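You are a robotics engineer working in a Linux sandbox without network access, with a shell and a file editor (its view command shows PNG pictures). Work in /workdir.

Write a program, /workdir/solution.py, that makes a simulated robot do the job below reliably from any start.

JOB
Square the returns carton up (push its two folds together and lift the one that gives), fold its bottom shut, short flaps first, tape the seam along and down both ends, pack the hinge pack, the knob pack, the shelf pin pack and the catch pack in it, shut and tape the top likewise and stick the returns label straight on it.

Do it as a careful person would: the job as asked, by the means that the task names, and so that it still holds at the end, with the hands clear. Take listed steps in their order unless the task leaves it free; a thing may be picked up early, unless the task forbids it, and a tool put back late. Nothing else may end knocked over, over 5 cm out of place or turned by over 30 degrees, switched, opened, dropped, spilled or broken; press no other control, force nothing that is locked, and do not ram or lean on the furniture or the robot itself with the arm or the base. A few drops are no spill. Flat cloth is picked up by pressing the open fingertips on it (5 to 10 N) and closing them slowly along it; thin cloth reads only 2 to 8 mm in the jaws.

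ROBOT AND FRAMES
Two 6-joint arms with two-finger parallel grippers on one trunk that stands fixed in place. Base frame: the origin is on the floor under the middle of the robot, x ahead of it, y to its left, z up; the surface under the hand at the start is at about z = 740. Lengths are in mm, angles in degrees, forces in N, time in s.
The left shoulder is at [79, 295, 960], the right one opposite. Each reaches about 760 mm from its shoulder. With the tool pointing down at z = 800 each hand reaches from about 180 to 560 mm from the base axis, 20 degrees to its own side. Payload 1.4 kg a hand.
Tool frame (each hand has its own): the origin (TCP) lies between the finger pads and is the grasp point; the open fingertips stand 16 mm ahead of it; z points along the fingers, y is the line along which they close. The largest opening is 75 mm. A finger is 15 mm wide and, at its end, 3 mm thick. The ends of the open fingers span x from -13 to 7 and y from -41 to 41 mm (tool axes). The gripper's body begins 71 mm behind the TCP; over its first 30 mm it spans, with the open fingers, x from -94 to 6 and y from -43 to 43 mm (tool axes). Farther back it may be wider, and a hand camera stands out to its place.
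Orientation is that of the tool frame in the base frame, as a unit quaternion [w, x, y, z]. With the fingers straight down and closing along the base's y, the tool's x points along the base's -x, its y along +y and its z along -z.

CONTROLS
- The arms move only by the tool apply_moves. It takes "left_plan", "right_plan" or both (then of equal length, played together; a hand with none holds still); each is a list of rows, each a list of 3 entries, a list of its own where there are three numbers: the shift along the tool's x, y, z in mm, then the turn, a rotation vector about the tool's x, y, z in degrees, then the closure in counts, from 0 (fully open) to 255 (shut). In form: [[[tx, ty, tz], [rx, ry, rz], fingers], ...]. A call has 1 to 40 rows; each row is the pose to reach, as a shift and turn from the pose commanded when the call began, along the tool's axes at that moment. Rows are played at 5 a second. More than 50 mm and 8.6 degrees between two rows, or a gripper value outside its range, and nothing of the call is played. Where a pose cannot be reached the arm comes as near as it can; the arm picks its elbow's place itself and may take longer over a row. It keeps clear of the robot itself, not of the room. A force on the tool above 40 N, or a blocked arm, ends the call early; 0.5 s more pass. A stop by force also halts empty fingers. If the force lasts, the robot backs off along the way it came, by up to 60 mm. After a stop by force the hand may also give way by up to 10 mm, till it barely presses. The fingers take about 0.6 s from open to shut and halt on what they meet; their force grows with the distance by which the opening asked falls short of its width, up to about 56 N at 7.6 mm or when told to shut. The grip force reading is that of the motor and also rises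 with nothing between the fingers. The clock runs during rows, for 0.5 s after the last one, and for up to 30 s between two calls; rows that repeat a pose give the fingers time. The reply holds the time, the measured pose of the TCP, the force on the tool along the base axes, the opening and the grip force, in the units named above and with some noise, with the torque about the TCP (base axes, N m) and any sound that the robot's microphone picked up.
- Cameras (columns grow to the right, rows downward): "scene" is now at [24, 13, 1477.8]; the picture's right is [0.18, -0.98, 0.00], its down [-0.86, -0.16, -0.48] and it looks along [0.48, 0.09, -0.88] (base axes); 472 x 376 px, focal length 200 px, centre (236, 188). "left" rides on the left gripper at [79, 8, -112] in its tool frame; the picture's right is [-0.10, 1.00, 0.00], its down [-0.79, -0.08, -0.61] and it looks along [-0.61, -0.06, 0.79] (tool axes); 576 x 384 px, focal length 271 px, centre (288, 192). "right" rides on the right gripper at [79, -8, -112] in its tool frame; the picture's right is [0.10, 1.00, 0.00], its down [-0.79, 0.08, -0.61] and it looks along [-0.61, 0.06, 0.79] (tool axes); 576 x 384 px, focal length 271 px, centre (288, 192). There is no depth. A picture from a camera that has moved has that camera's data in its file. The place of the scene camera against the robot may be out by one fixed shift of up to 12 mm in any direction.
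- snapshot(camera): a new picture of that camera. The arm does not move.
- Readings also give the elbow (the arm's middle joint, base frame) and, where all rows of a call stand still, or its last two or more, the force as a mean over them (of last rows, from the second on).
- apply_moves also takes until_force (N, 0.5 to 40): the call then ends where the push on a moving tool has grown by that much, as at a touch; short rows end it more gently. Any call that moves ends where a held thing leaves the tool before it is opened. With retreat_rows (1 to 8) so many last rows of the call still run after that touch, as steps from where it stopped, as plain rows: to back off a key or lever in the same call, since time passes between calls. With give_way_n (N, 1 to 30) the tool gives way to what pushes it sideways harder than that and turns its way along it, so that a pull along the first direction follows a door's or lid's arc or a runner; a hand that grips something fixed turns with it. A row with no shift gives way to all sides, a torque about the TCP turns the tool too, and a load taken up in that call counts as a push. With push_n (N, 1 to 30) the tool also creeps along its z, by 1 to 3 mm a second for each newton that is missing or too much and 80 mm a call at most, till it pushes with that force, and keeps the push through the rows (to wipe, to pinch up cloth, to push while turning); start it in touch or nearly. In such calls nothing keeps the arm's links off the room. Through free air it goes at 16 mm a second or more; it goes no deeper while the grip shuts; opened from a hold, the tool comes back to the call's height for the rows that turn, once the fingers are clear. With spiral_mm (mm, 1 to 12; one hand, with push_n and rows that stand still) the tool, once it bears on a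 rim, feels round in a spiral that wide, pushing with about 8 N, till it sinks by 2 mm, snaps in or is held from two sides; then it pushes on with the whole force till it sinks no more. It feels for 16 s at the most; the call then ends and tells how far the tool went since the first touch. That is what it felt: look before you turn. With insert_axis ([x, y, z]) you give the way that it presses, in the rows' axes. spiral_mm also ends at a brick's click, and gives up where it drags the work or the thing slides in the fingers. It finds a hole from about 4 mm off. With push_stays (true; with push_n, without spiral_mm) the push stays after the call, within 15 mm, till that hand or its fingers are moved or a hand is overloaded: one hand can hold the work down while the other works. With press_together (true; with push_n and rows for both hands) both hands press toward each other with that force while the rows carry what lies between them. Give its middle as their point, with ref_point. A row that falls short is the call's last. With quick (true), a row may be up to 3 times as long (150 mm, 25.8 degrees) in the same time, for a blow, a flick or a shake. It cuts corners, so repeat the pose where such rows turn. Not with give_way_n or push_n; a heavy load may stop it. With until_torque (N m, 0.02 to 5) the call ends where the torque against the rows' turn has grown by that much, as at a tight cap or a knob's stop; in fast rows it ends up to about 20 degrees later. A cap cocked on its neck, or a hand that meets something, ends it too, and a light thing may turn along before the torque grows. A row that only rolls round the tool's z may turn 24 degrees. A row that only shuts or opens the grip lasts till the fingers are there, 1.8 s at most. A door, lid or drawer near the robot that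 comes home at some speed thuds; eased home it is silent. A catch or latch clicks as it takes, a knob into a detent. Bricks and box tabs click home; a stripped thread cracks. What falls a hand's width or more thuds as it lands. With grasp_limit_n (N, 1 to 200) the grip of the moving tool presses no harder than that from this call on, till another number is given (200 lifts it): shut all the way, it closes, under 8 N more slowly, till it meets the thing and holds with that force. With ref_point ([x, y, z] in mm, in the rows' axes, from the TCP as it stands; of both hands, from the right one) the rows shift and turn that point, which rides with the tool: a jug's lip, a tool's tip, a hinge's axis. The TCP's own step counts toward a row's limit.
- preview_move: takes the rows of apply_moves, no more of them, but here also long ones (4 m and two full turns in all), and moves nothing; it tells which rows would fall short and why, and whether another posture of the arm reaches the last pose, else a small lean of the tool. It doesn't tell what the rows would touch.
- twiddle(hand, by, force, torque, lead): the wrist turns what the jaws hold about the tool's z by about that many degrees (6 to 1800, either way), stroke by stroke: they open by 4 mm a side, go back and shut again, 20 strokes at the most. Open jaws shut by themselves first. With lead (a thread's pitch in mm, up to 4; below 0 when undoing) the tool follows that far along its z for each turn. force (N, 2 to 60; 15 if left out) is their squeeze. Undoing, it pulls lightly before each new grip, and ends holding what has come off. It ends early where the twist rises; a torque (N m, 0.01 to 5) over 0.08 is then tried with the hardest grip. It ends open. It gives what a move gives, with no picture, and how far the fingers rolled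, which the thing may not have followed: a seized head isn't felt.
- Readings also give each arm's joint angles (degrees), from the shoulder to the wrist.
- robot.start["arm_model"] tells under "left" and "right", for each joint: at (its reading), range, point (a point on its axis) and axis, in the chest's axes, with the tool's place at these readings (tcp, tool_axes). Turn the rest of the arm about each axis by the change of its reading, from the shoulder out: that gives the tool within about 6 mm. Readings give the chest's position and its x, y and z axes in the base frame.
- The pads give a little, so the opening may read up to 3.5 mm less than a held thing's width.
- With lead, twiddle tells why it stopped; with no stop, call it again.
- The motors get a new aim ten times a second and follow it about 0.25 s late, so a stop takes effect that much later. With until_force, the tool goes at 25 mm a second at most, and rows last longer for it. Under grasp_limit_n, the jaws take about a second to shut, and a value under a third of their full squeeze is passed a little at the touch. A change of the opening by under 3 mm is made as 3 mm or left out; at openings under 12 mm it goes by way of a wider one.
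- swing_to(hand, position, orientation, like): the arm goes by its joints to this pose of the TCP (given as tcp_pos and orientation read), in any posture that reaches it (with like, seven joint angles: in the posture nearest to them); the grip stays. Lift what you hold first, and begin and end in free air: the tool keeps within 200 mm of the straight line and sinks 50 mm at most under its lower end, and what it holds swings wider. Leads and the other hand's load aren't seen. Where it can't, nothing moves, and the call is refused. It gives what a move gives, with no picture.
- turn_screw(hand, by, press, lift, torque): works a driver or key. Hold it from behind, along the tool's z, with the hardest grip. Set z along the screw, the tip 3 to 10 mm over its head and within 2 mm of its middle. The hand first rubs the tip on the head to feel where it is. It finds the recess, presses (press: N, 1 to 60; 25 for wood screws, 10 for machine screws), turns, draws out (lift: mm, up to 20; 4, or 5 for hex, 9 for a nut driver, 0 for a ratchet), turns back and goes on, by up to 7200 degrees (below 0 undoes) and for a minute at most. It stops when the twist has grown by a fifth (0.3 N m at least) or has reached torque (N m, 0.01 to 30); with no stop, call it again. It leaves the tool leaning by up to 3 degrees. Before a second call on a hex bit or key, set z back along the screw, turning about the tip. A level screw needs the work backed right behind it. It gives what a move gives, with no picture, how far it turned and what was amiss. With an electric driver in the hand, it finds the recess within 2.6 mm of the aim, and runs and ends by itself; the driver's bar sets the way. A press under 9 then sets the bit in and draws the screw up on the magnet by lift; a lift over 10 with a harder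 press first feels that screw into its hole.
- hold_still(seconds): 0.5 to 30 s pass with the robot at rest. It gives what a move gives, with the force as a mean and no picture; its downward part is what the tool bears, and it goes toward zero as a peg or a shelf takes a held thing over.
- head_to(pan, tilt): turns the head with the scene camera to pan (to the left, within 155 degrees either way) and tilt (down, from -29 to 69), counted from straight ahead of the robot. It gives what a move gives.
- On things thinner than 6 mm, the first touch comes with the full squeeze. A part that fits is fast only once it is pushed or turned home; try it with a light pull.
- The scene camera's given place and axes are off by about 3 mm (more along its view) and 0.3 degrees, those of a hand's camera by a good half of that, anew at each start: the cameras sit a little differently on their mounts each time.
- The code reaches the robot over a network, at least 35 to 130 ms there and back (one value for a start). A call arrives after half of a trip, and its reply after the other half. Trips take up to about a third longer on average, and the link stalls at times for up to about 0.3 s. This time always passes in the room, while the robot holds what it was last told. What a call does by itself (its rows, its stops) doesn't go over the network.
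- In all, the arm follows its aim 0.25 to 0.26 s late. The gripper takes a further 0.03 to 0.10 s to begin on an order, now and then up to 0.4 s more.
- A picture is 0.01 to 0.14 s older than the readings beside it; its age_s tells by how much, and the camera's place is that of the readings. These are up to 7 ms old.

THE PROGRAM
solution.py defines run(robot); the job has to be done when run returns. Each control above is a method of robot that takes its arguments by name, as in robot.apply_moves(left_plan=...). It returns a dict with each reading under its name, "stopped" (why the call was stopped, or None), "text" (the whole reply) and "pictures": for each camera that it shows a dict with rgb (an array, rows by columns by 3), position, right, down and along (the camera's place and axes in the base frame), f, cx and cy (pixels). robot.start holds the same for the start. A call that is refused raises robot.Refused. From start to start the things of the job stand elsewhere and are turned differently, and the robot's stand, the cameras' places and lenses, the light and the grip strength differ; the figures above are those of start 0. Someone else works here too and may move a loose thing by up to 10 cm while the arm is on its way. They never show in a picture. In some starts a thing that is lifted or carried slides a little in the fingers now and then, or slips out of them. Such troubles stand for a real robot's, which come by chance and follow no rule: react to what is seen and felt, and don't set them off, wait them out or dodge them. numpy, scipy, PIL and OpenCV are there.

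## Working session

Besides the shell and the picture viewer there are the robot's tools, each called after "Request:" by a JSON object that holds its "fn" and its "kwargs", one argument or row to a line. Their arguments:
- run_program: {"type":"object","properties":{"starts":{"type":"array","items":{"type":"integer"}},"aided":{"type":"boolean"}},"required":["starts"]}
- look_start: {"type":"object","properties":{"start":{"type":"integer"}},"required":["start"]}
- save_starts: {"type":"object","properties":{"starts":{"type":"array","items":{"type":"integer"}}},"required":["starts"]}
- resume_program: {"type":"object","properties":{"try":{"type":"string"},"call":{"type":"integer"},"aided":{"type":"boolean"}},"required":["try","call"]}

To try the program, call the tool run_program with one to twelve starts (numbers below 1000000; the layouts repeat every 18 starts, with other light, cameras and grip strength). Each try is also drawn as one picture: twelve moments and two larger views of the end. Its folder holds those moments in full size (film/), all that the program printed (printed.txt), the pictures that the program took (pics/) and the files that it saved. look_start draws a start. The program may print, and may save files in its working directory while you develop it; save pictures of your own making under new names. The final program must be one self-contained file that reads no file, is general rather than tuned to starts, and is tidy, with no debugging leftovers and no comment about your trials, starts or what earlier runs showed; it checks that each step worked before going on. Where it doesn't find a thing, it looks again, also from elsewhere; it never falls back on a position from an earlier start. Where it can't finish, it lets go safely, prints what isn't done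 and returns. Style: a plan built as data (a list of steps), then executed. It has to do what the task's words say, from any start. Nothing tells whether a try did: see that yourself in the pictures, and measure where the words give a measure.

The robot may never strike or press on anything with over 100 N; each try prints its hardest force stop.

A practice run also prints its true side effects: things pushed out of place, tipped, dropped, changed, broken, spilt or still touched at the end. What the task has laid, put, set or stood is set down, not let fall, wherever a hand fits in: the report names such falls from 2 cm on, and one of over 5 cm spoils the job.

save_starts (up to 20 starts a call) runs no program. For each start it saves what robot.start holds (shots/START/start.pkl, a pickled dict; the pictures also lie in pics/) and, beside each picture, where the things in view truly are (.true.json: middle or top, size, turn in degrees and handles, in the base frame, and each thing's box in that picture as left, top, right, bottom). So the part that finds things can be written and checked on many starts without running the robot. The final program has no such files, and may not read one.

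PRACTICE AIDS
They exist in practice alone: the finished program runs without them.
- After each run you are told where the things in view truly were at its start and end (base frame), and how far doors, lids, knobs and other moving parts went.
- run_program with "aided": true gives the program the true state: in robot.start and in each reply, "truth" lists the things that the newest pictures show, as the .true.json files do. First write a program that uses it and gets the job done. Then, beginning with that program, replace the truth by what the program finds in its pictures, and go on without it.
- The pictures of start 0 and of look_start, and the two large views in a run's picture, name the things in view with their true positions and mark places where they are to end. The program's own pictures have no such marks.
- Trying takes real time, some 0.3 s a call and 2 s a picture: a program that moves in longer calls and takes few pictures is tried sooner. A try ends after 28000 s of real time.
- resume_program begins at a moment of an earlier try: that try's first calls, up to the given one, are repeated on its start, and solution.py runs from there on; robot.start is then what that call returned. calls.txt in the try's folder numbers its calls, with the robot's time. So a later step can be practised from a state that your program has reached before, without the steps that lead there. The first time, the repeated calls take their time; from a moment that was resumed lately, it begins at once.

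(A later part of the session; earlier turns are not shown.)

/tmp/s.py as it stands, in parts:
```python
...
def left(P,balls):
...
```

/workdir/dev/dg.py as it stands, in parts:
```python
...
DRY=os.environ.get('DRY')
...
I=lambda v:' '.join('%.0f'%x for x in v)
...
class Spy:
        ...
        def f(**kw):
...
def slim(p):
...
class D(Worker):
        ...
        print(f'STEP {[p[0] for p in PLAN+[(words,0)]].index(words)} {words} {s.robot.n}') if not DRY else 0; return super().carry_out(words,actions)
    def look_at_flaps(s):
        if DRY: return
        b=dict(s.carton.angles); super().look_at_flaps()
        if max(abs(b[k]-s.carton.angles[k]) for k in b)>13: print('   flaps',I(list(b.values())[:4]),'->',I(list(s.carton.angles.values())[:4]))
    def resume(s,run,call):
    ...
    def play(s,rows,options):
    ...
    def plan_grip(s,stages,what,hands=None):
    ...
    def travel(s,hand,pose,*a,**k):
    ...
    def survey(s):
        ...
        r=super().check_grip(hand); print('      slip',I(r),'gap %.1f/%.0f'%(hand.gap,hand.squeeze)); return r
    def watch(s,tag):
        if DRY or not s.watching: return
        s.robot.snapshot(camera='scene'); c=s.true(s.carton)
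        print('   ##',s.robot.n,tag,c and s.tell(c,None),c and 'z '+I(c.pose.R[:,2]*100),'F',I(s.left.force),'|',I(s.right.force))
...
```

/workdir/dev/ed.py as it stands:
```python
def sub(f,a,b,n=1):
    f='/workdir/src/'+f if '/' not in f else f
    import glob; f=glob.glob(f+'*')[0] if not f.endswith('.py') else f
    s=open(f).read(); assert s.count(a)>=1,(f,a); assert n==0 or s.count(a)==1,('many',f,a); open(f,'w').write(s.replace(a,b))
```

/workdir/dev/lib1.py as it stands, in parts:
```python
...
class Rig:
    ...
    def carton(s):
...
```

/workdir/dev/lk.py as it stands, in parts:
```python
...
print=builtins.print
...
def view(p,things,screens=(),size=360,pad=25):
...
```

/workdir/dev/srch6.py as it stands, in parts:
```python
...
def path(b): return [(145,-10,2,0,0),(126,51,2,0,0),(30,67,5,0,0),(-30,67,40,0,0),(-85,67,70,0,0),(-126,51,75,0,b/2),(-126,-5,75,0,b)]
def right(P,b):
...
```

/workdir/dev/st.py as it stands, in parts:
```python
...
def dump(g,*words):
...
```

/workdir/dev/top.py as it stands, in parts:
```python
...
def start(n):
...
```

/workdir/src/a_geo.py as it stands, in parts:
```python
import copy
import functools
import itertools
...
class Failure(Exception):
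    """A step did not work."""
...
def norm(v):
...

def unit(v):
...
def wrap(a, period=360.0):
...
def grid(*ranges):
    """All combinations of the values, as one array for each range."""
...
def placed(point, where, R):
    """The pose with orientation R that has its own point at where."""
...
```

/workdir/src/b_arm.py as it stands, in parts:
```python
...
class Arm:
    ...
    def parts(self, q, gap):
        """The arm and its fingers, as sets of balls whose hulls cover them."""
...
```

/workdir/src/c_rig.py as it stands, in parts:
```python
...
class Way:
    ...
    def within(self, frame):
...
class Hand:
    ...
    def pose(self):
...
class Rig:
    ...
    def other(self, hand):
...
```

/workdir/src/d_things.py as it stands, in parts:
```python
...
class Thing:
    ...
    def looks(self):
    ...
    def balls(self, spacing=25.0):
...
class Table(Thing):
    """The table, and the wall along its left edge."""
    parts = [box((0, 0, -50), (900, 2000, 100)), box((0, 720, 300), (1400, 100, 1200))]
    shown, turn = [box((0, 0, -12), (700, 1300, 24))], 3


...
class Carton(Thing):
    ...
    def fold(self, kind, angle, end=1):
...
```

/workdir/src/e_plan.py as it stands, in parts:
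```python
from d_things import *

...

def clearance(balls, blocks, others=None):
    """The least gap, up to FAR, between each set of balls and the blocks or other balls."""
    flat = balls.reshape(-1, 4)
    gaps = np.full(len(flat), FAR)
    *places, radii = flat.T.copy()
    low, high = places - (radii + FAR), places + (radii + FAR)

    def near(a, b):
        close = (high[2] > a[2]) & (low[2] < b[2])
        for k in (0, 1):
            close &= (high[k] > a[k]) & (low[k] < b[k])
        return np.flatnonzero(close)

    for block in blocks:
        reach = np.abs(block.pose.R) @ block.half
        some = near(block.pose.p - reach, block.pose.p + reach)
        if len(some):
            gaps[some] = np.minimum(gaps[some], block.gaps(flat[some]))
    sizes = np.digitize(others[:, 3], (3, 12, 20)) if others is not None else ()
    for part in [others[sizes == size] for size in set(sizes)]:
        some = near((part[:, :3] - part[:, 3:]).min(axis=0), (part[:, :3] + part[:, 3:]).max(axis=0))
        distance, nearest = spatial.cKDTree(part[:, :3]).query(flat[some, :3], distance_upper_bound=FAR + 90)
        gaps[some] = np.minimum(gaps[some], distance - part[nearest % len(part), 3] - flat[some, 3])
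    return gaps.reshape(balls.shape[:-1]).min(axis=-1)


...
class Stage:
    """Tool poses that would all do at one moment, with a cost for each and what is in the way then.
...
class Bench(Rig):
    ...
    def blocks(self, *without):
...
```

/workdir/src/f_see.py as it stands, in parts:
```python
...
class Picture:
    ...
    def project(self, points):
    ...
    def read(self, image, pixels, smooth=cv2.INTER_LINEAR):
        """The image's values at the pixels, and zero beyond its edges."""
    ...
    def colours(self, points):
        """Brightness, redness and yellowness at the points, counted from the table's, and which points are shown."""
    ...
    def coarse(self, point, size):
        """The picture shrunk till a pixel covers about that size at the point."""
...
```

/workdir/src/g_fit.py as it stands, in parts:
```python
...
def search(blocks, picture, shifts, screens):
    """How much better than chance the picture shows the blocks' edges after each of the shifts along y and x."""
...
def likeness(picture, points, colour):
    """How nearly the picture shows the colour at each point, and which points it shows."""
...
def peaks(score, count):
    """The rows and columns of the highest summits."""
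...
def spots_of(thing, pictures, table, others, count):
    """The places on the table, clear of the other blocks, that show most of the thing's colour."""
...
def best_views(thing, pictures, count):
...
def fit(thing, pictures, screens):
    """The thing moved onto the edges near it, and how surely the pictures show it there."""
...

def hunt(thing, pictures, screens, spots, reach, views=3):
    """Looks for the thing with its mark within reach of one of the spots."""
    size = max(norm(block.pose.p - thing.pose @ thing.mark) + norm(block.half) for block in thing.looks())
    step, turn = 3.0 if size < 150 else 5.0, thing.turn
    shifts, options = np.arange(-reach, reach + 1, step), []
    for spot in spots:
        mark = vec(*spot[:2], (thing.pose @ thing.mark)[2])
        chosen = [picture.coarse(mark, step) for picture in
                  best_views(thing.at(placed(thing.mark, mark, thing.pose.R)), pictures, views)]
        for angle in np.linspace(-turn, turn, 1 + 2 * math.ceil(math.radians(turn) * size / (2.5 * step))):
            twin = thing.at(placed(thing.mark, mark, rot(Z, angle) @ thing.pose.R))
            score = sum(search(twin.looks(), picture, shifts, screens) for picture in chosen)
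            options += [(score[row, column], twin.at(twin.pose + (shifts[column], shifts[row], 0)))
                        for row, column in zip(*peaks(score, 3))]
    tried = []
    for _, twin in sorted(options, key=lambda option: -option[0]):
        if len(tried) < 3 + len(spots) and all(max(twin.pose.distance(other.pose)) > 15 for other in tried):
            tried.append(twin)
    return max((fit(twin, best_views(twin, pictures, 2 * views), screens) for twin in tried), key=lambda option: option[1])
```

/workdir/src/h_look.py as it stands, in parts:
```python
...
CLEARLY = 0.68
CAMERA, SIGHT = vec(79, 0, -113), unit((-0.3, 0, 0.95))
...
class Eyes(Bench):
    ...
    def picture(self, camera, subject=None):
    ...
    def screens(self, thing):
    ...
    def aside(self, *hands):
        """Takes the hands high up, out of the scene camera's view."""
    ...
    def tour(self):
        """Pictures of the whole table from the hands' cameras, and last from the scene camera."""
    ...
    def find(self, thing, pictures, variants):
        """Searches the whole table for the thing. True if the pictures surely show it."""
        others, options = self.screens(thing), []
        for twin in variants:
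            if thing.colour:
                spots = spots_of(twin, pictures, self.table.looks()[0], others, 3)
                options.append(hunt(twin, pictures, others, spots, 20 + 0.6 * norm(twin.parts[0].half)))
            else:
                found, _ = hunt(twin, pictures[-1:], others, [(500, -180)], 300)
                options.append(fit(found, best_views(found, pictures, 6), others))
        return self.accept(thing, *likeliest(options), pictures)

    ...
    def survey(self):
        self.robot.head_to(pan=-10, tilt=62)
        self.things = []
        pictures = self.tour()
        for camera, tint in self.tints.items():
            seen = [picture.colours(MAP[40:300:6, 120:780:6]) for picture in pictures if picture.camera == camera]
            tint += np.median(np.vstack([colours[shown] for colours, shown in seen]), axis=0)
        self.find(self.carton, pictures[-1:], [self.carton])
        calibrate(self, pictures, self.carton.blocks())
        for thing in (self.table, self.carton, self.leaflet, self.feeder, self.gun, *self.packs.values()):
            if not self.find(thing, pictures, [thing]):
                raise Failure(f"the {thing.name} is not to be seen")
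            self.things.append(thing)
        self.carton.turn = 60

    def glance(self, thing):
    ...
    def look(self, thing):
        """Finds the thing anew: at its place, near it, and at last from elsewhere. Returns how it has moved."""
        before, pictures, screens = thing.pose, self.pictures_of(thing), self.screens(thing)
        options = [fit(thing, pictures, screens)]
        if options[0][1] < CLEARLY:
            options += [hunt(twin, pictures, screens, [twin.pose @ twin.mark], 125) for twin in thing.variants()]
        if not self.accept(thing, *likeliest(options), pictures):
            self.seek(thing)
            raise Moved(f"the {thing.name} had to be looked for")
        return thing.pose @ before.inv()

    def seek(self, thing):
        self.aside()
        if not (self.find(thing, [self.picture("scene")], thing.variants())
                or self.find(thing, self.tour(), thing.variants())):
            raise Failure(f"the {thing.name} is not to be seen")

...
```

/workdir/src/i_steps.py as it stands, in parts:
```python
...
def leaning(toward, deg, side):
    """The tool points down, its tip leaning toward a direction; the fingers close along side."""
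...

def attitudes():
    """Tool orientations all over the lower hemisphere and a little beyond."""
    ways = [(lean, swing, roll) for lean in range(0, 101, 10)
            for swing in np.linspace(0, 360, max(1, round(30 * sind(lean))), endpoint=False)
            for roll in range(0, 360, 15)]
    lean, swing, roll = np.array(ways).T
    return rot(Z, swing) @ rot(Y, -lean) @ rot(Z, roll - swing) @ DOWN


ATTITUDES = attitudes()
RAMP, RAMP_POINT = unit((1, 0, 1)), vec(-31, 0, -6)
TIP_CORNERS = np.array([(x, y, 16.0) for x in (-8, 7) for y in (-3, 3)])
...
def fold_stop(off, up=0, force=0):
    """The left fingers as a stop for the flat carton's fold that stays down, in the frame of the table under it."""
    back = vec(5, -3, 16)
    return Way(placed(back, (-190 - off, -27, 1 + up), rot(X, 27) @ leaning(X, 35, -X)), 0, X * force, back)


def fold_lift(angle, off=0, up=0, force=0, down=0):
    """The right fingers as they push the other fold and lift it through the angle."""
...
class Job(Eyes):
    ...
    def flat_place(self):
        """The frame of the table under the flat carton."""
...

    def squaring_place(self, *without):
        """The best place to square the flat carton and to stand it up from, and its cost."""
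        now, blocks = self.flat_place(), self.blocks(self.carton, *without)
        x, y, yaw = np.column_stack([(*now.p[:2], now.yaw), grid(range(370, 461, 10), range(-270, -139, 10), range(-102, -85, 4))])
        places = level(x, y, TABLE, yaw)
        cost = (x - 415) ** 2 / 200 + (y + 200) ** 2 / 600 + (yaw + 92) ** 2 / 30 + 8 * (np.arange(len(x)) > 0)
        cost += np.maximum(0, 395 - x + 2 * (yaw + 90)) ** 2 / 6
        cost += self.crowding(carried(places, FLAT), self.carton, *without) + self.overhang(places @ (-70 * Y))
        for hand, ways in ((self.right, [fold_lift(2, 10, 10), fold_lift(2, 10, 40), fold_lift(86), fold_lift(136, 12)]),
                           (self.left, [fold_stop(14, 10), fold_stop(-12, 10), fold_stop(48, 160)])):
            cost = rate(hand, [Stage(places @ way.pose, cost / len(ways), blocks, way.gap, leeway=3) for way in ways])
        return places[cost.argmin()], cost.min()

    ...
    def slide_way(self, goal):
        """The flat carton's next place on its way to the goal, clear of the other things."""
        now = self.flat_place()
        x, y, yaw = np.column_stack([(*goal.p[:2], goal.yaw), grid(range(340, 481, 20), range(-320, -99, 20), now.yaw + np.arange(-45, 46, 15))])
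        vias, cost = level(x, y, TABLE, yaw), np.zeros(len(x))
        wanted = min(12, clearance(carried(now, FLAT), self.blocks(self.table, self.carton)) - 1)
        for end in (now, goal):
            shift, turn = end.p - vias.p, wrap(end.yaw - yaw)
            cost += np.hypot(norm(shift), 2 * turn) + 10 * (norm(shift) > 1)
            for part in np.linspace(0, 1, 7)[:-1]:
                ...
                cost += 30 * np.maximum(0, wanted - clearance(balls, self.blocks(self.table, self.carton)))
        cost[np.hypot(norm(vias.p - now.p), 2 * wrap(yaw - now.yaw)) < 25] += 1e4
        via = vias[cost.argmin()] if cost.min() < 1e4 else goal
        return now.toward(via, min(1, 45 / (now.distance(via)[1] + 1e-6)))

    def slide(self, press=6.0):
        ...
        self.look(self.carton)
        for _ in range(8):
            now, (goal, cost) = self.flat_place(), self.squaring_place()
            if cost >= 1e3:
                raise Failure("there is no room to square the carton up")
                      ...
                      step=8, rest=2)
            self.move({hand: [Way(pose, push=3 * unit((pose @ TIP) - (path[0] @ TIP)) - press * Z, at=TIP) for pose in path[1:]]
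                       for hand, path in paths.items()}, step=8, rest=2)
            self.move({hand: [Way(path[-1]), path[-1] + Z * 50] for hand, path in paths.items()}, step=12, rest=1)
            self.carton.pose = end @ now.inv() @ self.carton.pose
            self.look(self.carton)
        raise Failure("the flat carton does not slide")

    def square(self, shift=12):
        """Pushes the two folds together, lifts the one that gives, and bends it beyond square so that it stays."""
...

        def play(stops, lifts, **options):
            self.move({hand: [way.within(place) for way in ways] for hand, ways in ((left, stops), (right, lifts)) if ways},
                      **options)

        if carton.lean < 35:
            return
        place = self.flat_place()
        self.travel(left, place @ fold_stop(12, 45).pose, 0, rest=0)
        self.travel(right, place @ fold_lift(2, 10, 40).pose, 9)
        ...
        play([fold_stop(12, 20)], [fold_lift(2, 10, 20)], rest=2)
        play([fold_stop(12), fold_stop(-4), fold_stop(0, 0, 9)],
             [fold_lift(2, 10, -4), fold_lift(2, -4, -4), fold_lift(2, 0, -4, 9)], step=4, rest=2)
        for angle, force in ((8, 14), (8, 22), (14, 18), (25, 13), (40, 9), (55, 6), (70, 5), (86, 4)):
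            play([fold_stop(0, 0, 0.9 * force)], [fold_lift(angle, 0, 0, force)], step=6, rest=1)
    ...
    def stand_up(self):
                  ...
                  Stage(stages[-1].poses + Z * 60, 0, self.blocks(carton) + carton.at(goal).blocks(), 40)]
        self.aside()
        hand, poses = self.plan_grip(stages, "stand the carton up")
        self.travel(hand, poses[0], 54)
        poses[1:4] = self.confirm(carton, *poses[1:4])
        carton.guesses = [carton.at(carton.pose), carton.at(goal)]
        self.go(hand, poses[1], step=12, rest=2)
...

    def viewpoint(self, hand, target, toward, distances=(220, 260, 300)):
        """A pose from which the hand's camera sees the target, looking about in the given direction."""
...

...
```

```bash
cd /workdir; ls runs/092_start3/pics | sed -n 7,14p; cat > dev/rp.py <<'E'
# offline replay of a run's calls: serves its pictures and joint readings
import sys,os,json,tempfile; sys.path[:0]=['/workdir/dev','/workdir']
import dg; from dg import *
import j_run
dg.print=j_run.print=print=builtins.print
class End(BaseException): pass
class Replay:
    class Refused(Exception): pass
    def __init__(s,run,call=0):
        s.dir=glob.glob(f'/workdir/runs/{run}*')[0]; s.n=call; s.mem={}
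        with open(s.dir+'/states.pk','rb') as f:
            while f.peek(1): k,v=pickle.load(f); s.mem[k]=v
        s.kinds={int(l.split()[0]):l.split()[3] for l in open(s.dir+'/calls.txt') if l[0].isdigit()}
        s.pics=sorted(p for p in glob.glob(s.dir+'/pics/*.png') if '/000_' not in p)
        s.start=pickle.load(open('/workdir/shots/%d/start.pkl'%(int(s.dir.split('start')[-1])%18),'rb')); s.r=dict(s.start,text='',stopped=None,truth=None); s.load()
        s.start=dict(s.r)
    def load(s):
        ks=[k for k in s.mem if k<=s.n]
        if ks:
            for h in pickle.loads(zlib.decompress(s.mem[max(ks)]))[1]['hands']:
                s.r[h.name+'_joint angles']=list(np.insert(h.q,2,0)); s.r[h.name+'_finger_gap']=h.gap; s.r[h.name+'_contact_force']=h.force; s.r[h.name+'_finger_force']=h.squeeze
    def step(s,kind):
        s.n+=1
        if s.kinds.get(s.n)!=kind: print('replay ends at',s.n,s.kinds.get(s.n),kind); raise End
        s.load(); return dict(s.r)
    def apply_moves(s,**k): return s.step('apply_moves')
    def head_to(s,**k): return s.step('head_to')
    def hold_still(s,**k): return s.step('hold_still')
    def shot(s,n):
        k=sum(1 for c,v in s.kinds.items() if v=='snapshot' and c>n); p=s.pics[len(s.pics)-1-k]
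        return p.split('_')[-1][:-4],dict(json.load(open(p[:-3]+'json')),rgb=cv2.imread(p)[:,:,::-1].copy())
    def snapshot(s,camera):
        r=s.step('snapshot'); c,shot=s.shot(s.n)
        if c!=camera: print('replay: other camera',s.n,c,camera); raise End
        return dict(r,pictures={c:shot})
def at(run,call):
    os.chdir(tempfile.mkdtemp()); g=D(Replay(run,call)); g.mem={}; g.cheat=False
    if call: g.resume(run,call)
    return g
E
cat > /tmp/t.py <<'E'
import sys; sys.path[:0]=['/workdir/dev']
from rp import *
for run in ('092_start3','092_start10'):
    g=at(run,0); acc=g.accept
    def accept(t,f,s,p): print(t.name,I(f.pose.p),I([f.pose.yaw]),'%.2f'%s); g.P=p; return acc(t,f,s,p)
    g.accept=accept
    try: g.survey()
    except (Failure,End) as e: print(e)
    print([h.offset for h in g.hands],g.lenses)
    pickle.dump([slim(p) for p in g.P],open(f'/tmp/{run}.pk','wb'))
    g2=at(run,80); print([h.offset for h in g2.hands],g2.lenses,[(t.name,I(t.pose.p)) for t in g2.things])
E
python3 /tmp/t.py
```

```text
005_left.json
005_left.png
008_left.json
008_left.png
010_left.json
010_left.png
013_left.json
013_left.png
carton 333 -303 746 -96 0.76
table 539 -253 740 -0 0.68
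the table is not to be seen
[array([-0.1,  0.2,  0.8, -1.9, -0.8, -1.1]), array([-0.8,  0.6,  0.1, -0. , -1.7, -1. ])] {'left': array([-1.7, -0.7, -0. ,  0.1,  0.1,  0.1]), 'right': array([ 0.3, -0.5,  1.7, -0.1,  0.1,  0. ]), 'scene': array([ 5.8, -2.8,  3.3, -0.1, -0.2,  0.1])}
[array([-0.2,  0.1,  0.9, -1.9, -0.9, -1. ]), array([-0.7,  0.7,  0.3, -0.2, -1.6, -1. ])] {'left': array([-1.6, -0.8,  0.9,  0.1,  0. ,  0.1]), 'right': array([ 0.5, -0.4,  1.2, -0.1,  0. , -0. ]), 'scene': array([ 6.7, -1.2,  5.2, -0.1, -0.3,  0.1])} [('table', '538 -253 740'), ('carton', '330 -305 746'), ('leaflet', '631 -209 873'), ('label feeder', '548 124 777'), ('tape gun', '445 -595 826'), ('hinge pack', '285 -1 760'), ('knob pack', '285 108 759'), ('shelf pin pack', '420 -39 755'), ('catch pack', '371 232 758')]
carton 338 -100 746 -90 0.77
table 503 -99 740 -0 0.78
carton 343 -99 746 -90 0.68
leaflet 690 -129 873 -90 0.86
label feeder 499 222 777 -91 0.86
tape gun 359 -414 769 10 0.83
hinge pack 235 145 760 -3 0.86
knob pack 561 256 759 84 0.21
the knob pack is not to be seen
[array([ 0.1, -0.2,  0.3, -4.2, -0.9, -1.2]), array([-0.8, -0.1, -0.1, -2.1, -1.6,  1.6])] {'left': array([ 0. , -2.1, -1. ,  0.1, -0.2, -0.1]), 'right': array([ 2. ,  0.9, -1.9,  0.1,  0.1,  0. ]), 'scene': array([-0.6, -3.2, -4.8,  0.1, -0.1,  0.1])}
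[array([-0. , -0.3,  0.2, -4.1, -0.9, -1.2]), array([-0.6, -0.1, -0.1, -2.1, -1.6,  1.7])] {'left': array([-0. , -2.1, -0.6,  0. , -0.2, -0.1]), 'right': array([ 2. ,  1. , -1.3,  0.1,  0.1,  0. ]), 'scene': array([ 0.3, -4.1, -5.2,  0.1, -0.2,  0.1])} [('table', '503 -98 740'), ('carton', '342 -99 746'), ('leaflet', '690 -129 873'), ('label feeder', '499 222 777'), ('tape gun', '359 -413 769'), ('hinge pack', '235 145 760'), ('knob pack', '207 265 759'), ('shelf pin pack', '385 203 755'), ('catch pack', '354 320 758')]
```

```bash
cd /workdir; cat > /tmp/t.py <<'E'
import sys; sys.path[:0]=['/workdir/dev']
from rp import *
import lk
P=pickle.load(open('/tmp/092_start10.pk','rb')); g=at('092_start10',80); k=g.packs['knob pack']
ims=[]
for p in P:
    pts=k.balls(12)[:,:3]; f,s=likeness(p,pts,k.colour); print(p.camera,'shown %.2f like %.2f'%(s.mean(),f.sum()/(s.sum()+1)),I(p.project(k.pose.p)),np.round(np.median(p.colours(pts)[0],axis=0),2))
    u=p.project(k.pose.p)
    if 0<u[0]<576 and 0<u[1]<384: ims.append(lk.view(p,[(k,(0,0,255))],size=240,pad=40))
cv2.imwrite('/tmp/a.png',np.hstack(ims))
print(spots_of(k,P,g.table.looks()[0],g.screens(k),6))
E
python3 /tmp/t.py
```

```text
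left shown 0.00 like 0.00 362 -184 [-2.3 -0.2 -0.3]
left shown 0.79 like 0.08 549 141 [-0.  -0.2 -0.2]
left shown 0.00 like 0.00 429 234 [-0.5 -0.2 -0.2]
left shown 0.00 like 0.00 92786343 41984208 [-2.3 -0.2 -0.3]
left shown 0.00 like 0.00 45729235 -71131399 [-2.3 -0.2 -0.3]
left shown 0.00 like 0.00 -104 160 [-2.3 -0.2 -0.3]
left shown 0.00 like 0.00 -4303 2375 [-2.3 -0.2 -0.3]
right shown 0.21 like 0.02 253 -16 [-2.4 -0.2 -0.3]
right shown 0.00 like 0.00 -64 113 [-2.4 -0.2 -0.3]
right shown 0.00 like 0.00 -2937 426 [-2.4 -0.2 -0.3]
right shown 0.00 like 0.00 126375902 -7076142 [-2.4 -0.2 -0.3]
right shown 0.00 like 0.00 206 428 [-2.4 -0.2 -0.3]
right shown 0.36 like 0.04 247 230 [-0.3 -0.2 -0.1]
right shown 0.00 like 0.00 680 95 [-2.4 -0.2 -0.3]
scene shown 0.68 like 0.04 156 247 [-0.3 -0.2 -0.2]
[[202. 238. 759.]
 [196. 286. 759.]
 [586. 280. 759.]
 [586. 226. 759.]
 [724.  46. 759.]
 [514. 550. 759.]]
```

View /tmp/a.png

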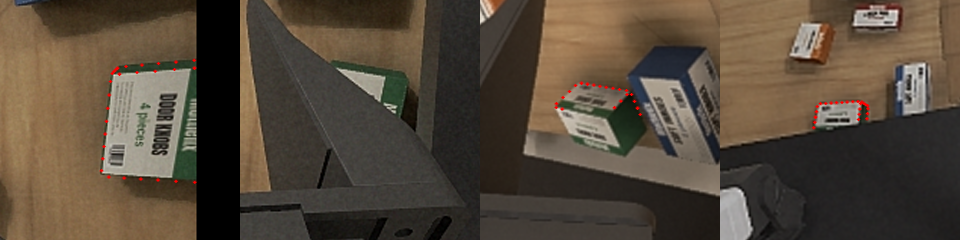

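```bash
cd /workdir; python3 - <<'E'
import sys; sys.path.insert(0,'dev')
from ed import sub
s=open('src/g_fit.py').read(); a=s.index('def hunt(')
s=s[:a]+'''def hunt(thing, pictures, screens, spot, reach, views=3):
    """Looks for the thing with its mark within reach of the spot."""
    size = max(norm(block.pose.p - thing.pose @ thing.mark) + norm(block.half) for block in thing.looks())
    step, turn = 3.0 if size < 150 else 5.0, thing.turn
    shifts, mark, options = np.arange(-reach, reach + 1, step), vec(*spot[:2], (thing.pose @ thing.mark)[2]), []
    chosen = [picture.coarse(mark, step) for picture in
              best_views(thing.at(placed(thing.mark, mark, thing.pose.R)), pictures, views)]
    for angle in np.linspace(-turn, turn, 1 + 2 * math.ceil(math.radians(turn) * size / (2.5 * step))):
        twin = thing.at(placed(thing.mark, mark, rot(Z, angle) @ thing.pose.R))
        score = sum(search(twin.looks(), picture, shifts, screens) for picture in chosen)
        options += [(score[row, column], twin.at(twin.pose + (shifts[column], shifts[row], 0)))
                    for row, column in zip(*peaks(score, 3))]
    tried = []
    for _, twin in sorted(options, key=lambda option: -option[0]):
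        if len(tried) < 4 and all(max(twin.pose.distance(other.pose)) > 15 for other in tried):
            tried.append(twin)
    return max((fit(twin, best_views(twin, pictures, 2 * views), screens) for twin in tried), key=lambda option: option[1])
'''
open('src/g_fit.py','w').write(s)
s=open('src/i_steps.py').read()
a=s.index('def attitudes'); b=s.index('RAMP, RAMP_POINT'); att=s[a:b]; s=s[:a]+s[b:]
a=s.index('    def viewpoint'); b=s.index('    def watch'); s=s[:a]+s[b:]
open('src/i_steps.py','w').write(s)
sub('e_plan','''def clearance(''',att+'''

def clearance(''')
sub('h_look','''                spots = spots_of(twin, pictures, self.table.looks()[0], others, 3)
                options.append(hunt(twin, pictures, others, spots, 20 + 0.6 * norm(twin.parts[0].half)))
''','''                for spot in spots_of(twin, pictures, self.table.looks()[0], others, 3):
                    options.append(hunt(twin, pictures, others, spot, 20 + 0.6 * norm(twin.parts[0].half)))
                    if options[-1][1] > CLEARLY + 0.08:
                        break
''')
sub('h_look','others, [(500, -180)], 300)','others, (500, -180), 300)')
sub('h_look','screens, [twin.pose @ twin.mark], 125)','screens, twin.pose @ twin.mark, 125)')
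sub('h_look','''        self.aside()
        if not (self.find(thing, [self.picture("scene")], thing.variants())
                or self.find(thing, self.tour(), thing.variants())):
            raise Failure(f"the {thing.name} is not to be seen")
''','''        """Looks for a lost thing: with the scene camera, from near by where its colour shows, and all over."""
        self.aside()
        pictures, variants = [*pictures, self.picture("scene")], thing.variants()
        spots = spots_of(variants[0], pictures, self.table.looks()[0], self.screens(thing), 3) if thing.colour else ()
        for spot in spots:
            with contextlib.suppress(Failure):
                pictures.append(self.peek(spot))
            if self.find(thing, pictures, variants):
                return
        if not (self.find(thing, pictures, variants) or self.find(thing, self.tour(), variants)):
            raise Failure(f"the {thing.name} is not to be seen")

    def peek(self, target, toward=-Z, distances=(250, 300, 350), hands=None):
        """A picture of the target from a hand's camera that looks about in the given direction."""
        ray = ATTITUDES @ SIGHT
        off = np.degrees(np.arccos(np.clip(ray @ unit(toward), -1, 1)))
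        index, distance = grid(np.flatnonzero(off < 45), distances)
        index = index.astype(int)
        stage = Stage(placed(CAMERA, target - ray[index] * distance[:, None], ATTITUDES[index]),
                      off[index] ** 2 / 40 + (distance - distances[0]) / 20, self.blocks(), 75, leeway=-15)
        hand, (pose,) = self.plan_grip([stage], "look", hands)
        self.aside(self.other(hand))
        self.travel(hand, pose, None if hand.thing else 75)
        return self.picture(hand.name)
''')
sub('h_look','def seek(self, thing):','def seek(self, thing, pictures=()):')
sub('h_look','''            if not self.find(thing, pictures, [thing]):
                raise Failure(f"the {thing.name} is not to be seen")
''','''            if not self.find(thing, pictures, [thing]):
                if self.leaflet not in self.things:
                    raise Failure(f"the {thing.name} is not to be seen")
                self.seek(thing, pictures)
''')
sub('a_geo','import copy\n','import contextlib\nimport copy\n')
sub('d_things','shown, turn = [box((0, 0, -12), (700, 1300, 24))], 3','shown, turn, sure = [box((0, 0, -12), (700, 1300, 24))], 3, 0.5')
# slide
sub('i_steps','''        cost[np.hypot(norm(vias.p - now.p), 2 * wrap(yaw - now.yaw)) < 25] += 1e4
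        via = vias[cost.argmin()] if cost.min() < 1e4 else goal
''','''        cost[1:] += 1e4 * (np.hypot(norm(vias.p - now.p), 2 * wrap(yaw - now.yaw)) < 30)[1:]
        via = vias[cost.argmin()]
''')
sub('i_steps','''            self.move({hand: [Way(pose, push=3 * unit((pose @ TIP) - (path[0] @ TIP)) - press * Z, at=TIP) for pose in path[1:]]
                       for hand, path in paths.items()}, step=8, rest=2)
            self.move({hand: [Way(path[-1]), path[-1] + Z * 50] for hand, path in paths.items()}, step=12, rest=1)
''','''            self.move({hand: [Way(pose, push=3 * unit((pose @ TIP) - (path[0] @ TIP)) - press * Z, at=TIP) for pose in path[1:]]
                       for hand, path in paths.items()}, step=8, rest=2)
            for _ in range(2):
                lags = {hand: (hand.aim.pose @ TIP - hand.pose() @ TIP) * (1, 1, 0) for hand in paths}
                self.move({hand: [Way(push=hand.aim.push + lag * min(0.4, 4 / (norm(lag) + 1e-6)), at=TIP)]
                           for hand, lag in lags.items()}, step=8, rest=2)
            self.move({hand: [Way(at=TIP), path[-1] + Z * 50] for hand, path in paths.items()}, step=12, rest=1)
''')
sub('i_steps','''(x - 415) ** 2 / 200 + (y + 200) ** 2 / 600 + (yaw + 92) ** 2 / 30 + 8 * (np.arange(len(x)) > 0)''','''(x - 415) ** 2 / 200 + (y + 200) ** 2 / 600 + (yaw + 92) ** 2 / 30 + fuss * (np.arange(len(x)) > 0)''')
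sub('i_steps','''    def squaring_place(self, *without):
        """The best place to square the flat carton and to stand it up from, and its cost."""''','''    def squaring_place(self, *without, fuss=8):
        """The best place to square the flat carton and to stand it up from, and its cost. Moving it costs fuss."""''')
sub('i_steps','''        for _ in range(8):
            now, (goal, cost) = self.flat_place(), self.squaring_place()
''','''        for count in range(8):
            now, (goal, cost) = self.flat_place(), self.squaring_place(fuss=8 + 5 * count)
''')
# fold stop
sub('i_steps','''        def play(stops, lifts, **options):
            self.move({hand: [way.within(place) for way in ways] for hand, ways in ((left, stops), (right, lifts)) if ways},
                      **options)
''','''        def play(stops, lifts, **options):
            self.move({hand: [way.within(frame) for way in ways]
                       for hand, ways, frame in ((left, stops, place + Z * floor), (right, lifts, place)) if ways}, **options)
''')
sub('i_steps','''        place = self.flat_place()
        self.travel(left, place @ fold_stop''','''        place, floor = self.flat_place(), 0
        self.travel(left, place @ fold_stop''')
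sub('i_steps','''        play([fold_stop(12), fold_stop(-4), fold_stop(0, 0, 9)],
             [fold_lift(2, 10, -4), fold_lift(2, -4, -4), fold_lift(2, 0, -4, 9)], step=4, rest=2)
''','''        play([fold_stop(12, -3)], [fold_lift(2, 10, -4)], step=4, rest=2)
        floor = 1.2 + (left.pose() @ HEEL)[2] - TABLE
        play([fold_stop(12), fold_stop(-4), fold_stop(0, 0, 9)],
             [fold_lift(2, 10, -4), fold_lift(2, -4, -4), fold_lift(2, 0, -4, 9)], step=4, rest=2)
''')
sub('i_steps','''    back = vec(5, -3, 16)
    return Way(placed(back, (-190 - off, -27, 1 + up), rot(X, 27) @ leaning(X, 35, -X)), 0, X * force, back)''','''    return Way(placed(HEEL, (-195 - off, -27, up), rot(X, 27) @ leaning(X, 35, -X)), 0, X * force, HEEL * (1, -1, 1))''')
sub('i_steps','''RAMP, RAMP_POINT =''','''HEEL = vec(7, 3, 16)
RAMP, RAMP_POINT =''')
sub('/workdir/dev/dg.py','''    def look_at_flaps(s):''','''    def square(s):
        go=s.move
        def move(*a,**k):
            go(*a,**k); h=s.left
            if h in a[0] and not DRY: print('      heel %.1f aim %.1f'%((h.pose()@HEEL)[2]-TABLE,(h.aim.pose@HEEL)[2]-TABLE),I(h.force),'|',I(s.right.force))
        type(s).move=lambda _,*a,**k:move(*a,**k)
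        try: super().square()
        finally: del type(s).move
    def look_at_flaps(s):''')
E
cat > /tmp/t.py <<'E'
import sys; sys.path[:0]=['/workdir/dev']
from rp import *
for run in ('092_start10','092_start3','092_start13'):
    g=at(run,0); t=time.time()
    try: g.survey()
    except (Failure,End) as e: print(e)
    print([(t.name[:5],I(t.pose.p)) for t in g.things],time.time()-t)
g=at('092_start1',173); g.carton.fold(0,30)
try: g.look_at_flaps()
except End: pass
print(g.carton.angles)
E
python3 /tmp/t.py; sed -n '170,177p' runs/092_start1/calls.txt;  LOUD=70 W=400 ./drall 3 16
```

```text
170 343.8 s snapshot
171 343.9 s snapshot
172 344.0 s snapshot
173 344.8 s snapshot
174 344.9 s snapshot
175 345.1 s snapshot
176 348.1 s head_to

 3 park_gun 350 -660 20 ft[0]):  ~~~~~~~~~~~~~~^^^^^^^^^^  File "/workdir/dev/dg.py", line 69, in carry_out  print(f'STEP {[p[0] for p in PLAN+[(words,0)]].index(words)} {words} {s.robot.n}') if not DRY else 0; return super().carry_out(words,actions)  ~~~~~~~~~~~~~~~~~^^^^^^^^^^^^^^^  File "/workdir/src/j_run.py", line 79, in carry_out  self.act(*action)  ~~~~~~~~^^^^^^^^^  File "/workdir/dev/dg.p
 16 park_gun 350 -660 20 ft[0]):  ~~~~~~~~~~~~~~^^^^^^^^^^  File "/workdir/dev/dg.py", line 69, in carry_out  print(f'STEP {[p[0] for p in PLAN+[(words,0)]].index(words)} {words} {s.robot.n}') if not DRY else 0; return super().carry_out(words,actions)  ~~~~~~~~~~~~~~~~~^^^^^^^^^^^^^^^  File "/workdir/src/j_run.py", line 79, in carry_out  self.act(*action)  ~~~~~~~~^^^^^^^^^  File "/workdir/dev/dg.Traceback (most recent call last):
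  File "<stdin>", line 27, in <module>
  File "/workdir/dev/ed.py", line 4, in sub
    s=open(f).read(); assert s.count(a)>=1,(f,a); assert n==0 or s.count(a)==1,('many',f,a); open(f,'w').write(s.replace(a,b))
                                                         ^^^^^^^^^^^^^^^^^^^^^
AssertionError: ('many', '/workdir/src/e_plan.py', 'def clearance(')
Traceback (most recent call last):
  File "/tmp/t.py", line 5, in <module>
    try: g.survey()
         ~~~~~~~~^^
  File "/workdir/dev/dg.py", line 162, in survey
    super().survey(); s.surveyed=True
    ~~~~~~~~~~~~~~^^
  File "/workdir/src/h_look.py", line 94, in survey
    self.find(self.carton, pictures[-1:], [self.carton])
    ~~~~~~~~~^^^^^^^^^^^^^^^^^^^^^^^^^^^^^^^^^^^^^^^^^^^
  File "/workdir/src/h_look.py", line 78, in find
    found, _ = hunt(twin, pictures[-1:], others, [(500, -180)], 300)
               ~~~~^^^^^^^^^^^^^^^^^^^^^^^^^^^^^^^^^^^^^^^^^^^^^^^^^
  File "/workdir/src/g_fit.py", line 160, in hunt
    shifts, mark, options = np.arange(-reach, reach + 1, step), vec(*spot[:2], (thing.pose @ thing.mark)[2]), []
                                                                ~~~^^^^^^^^^^^^^^^^^^^^^^^^^^^^^^^^^^^^^^^^^
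  File "/workdir/src/a_geo.py", line 27, in vec
    return np.array(a, float)
           ~~~~~~~~^^^^^^^^^^
ValueError: setting an array element with a sequence. The requested array has an inhomogeneous shape after 1 dimensions. The detected shape was (2,) + inhomogeneous part.
```

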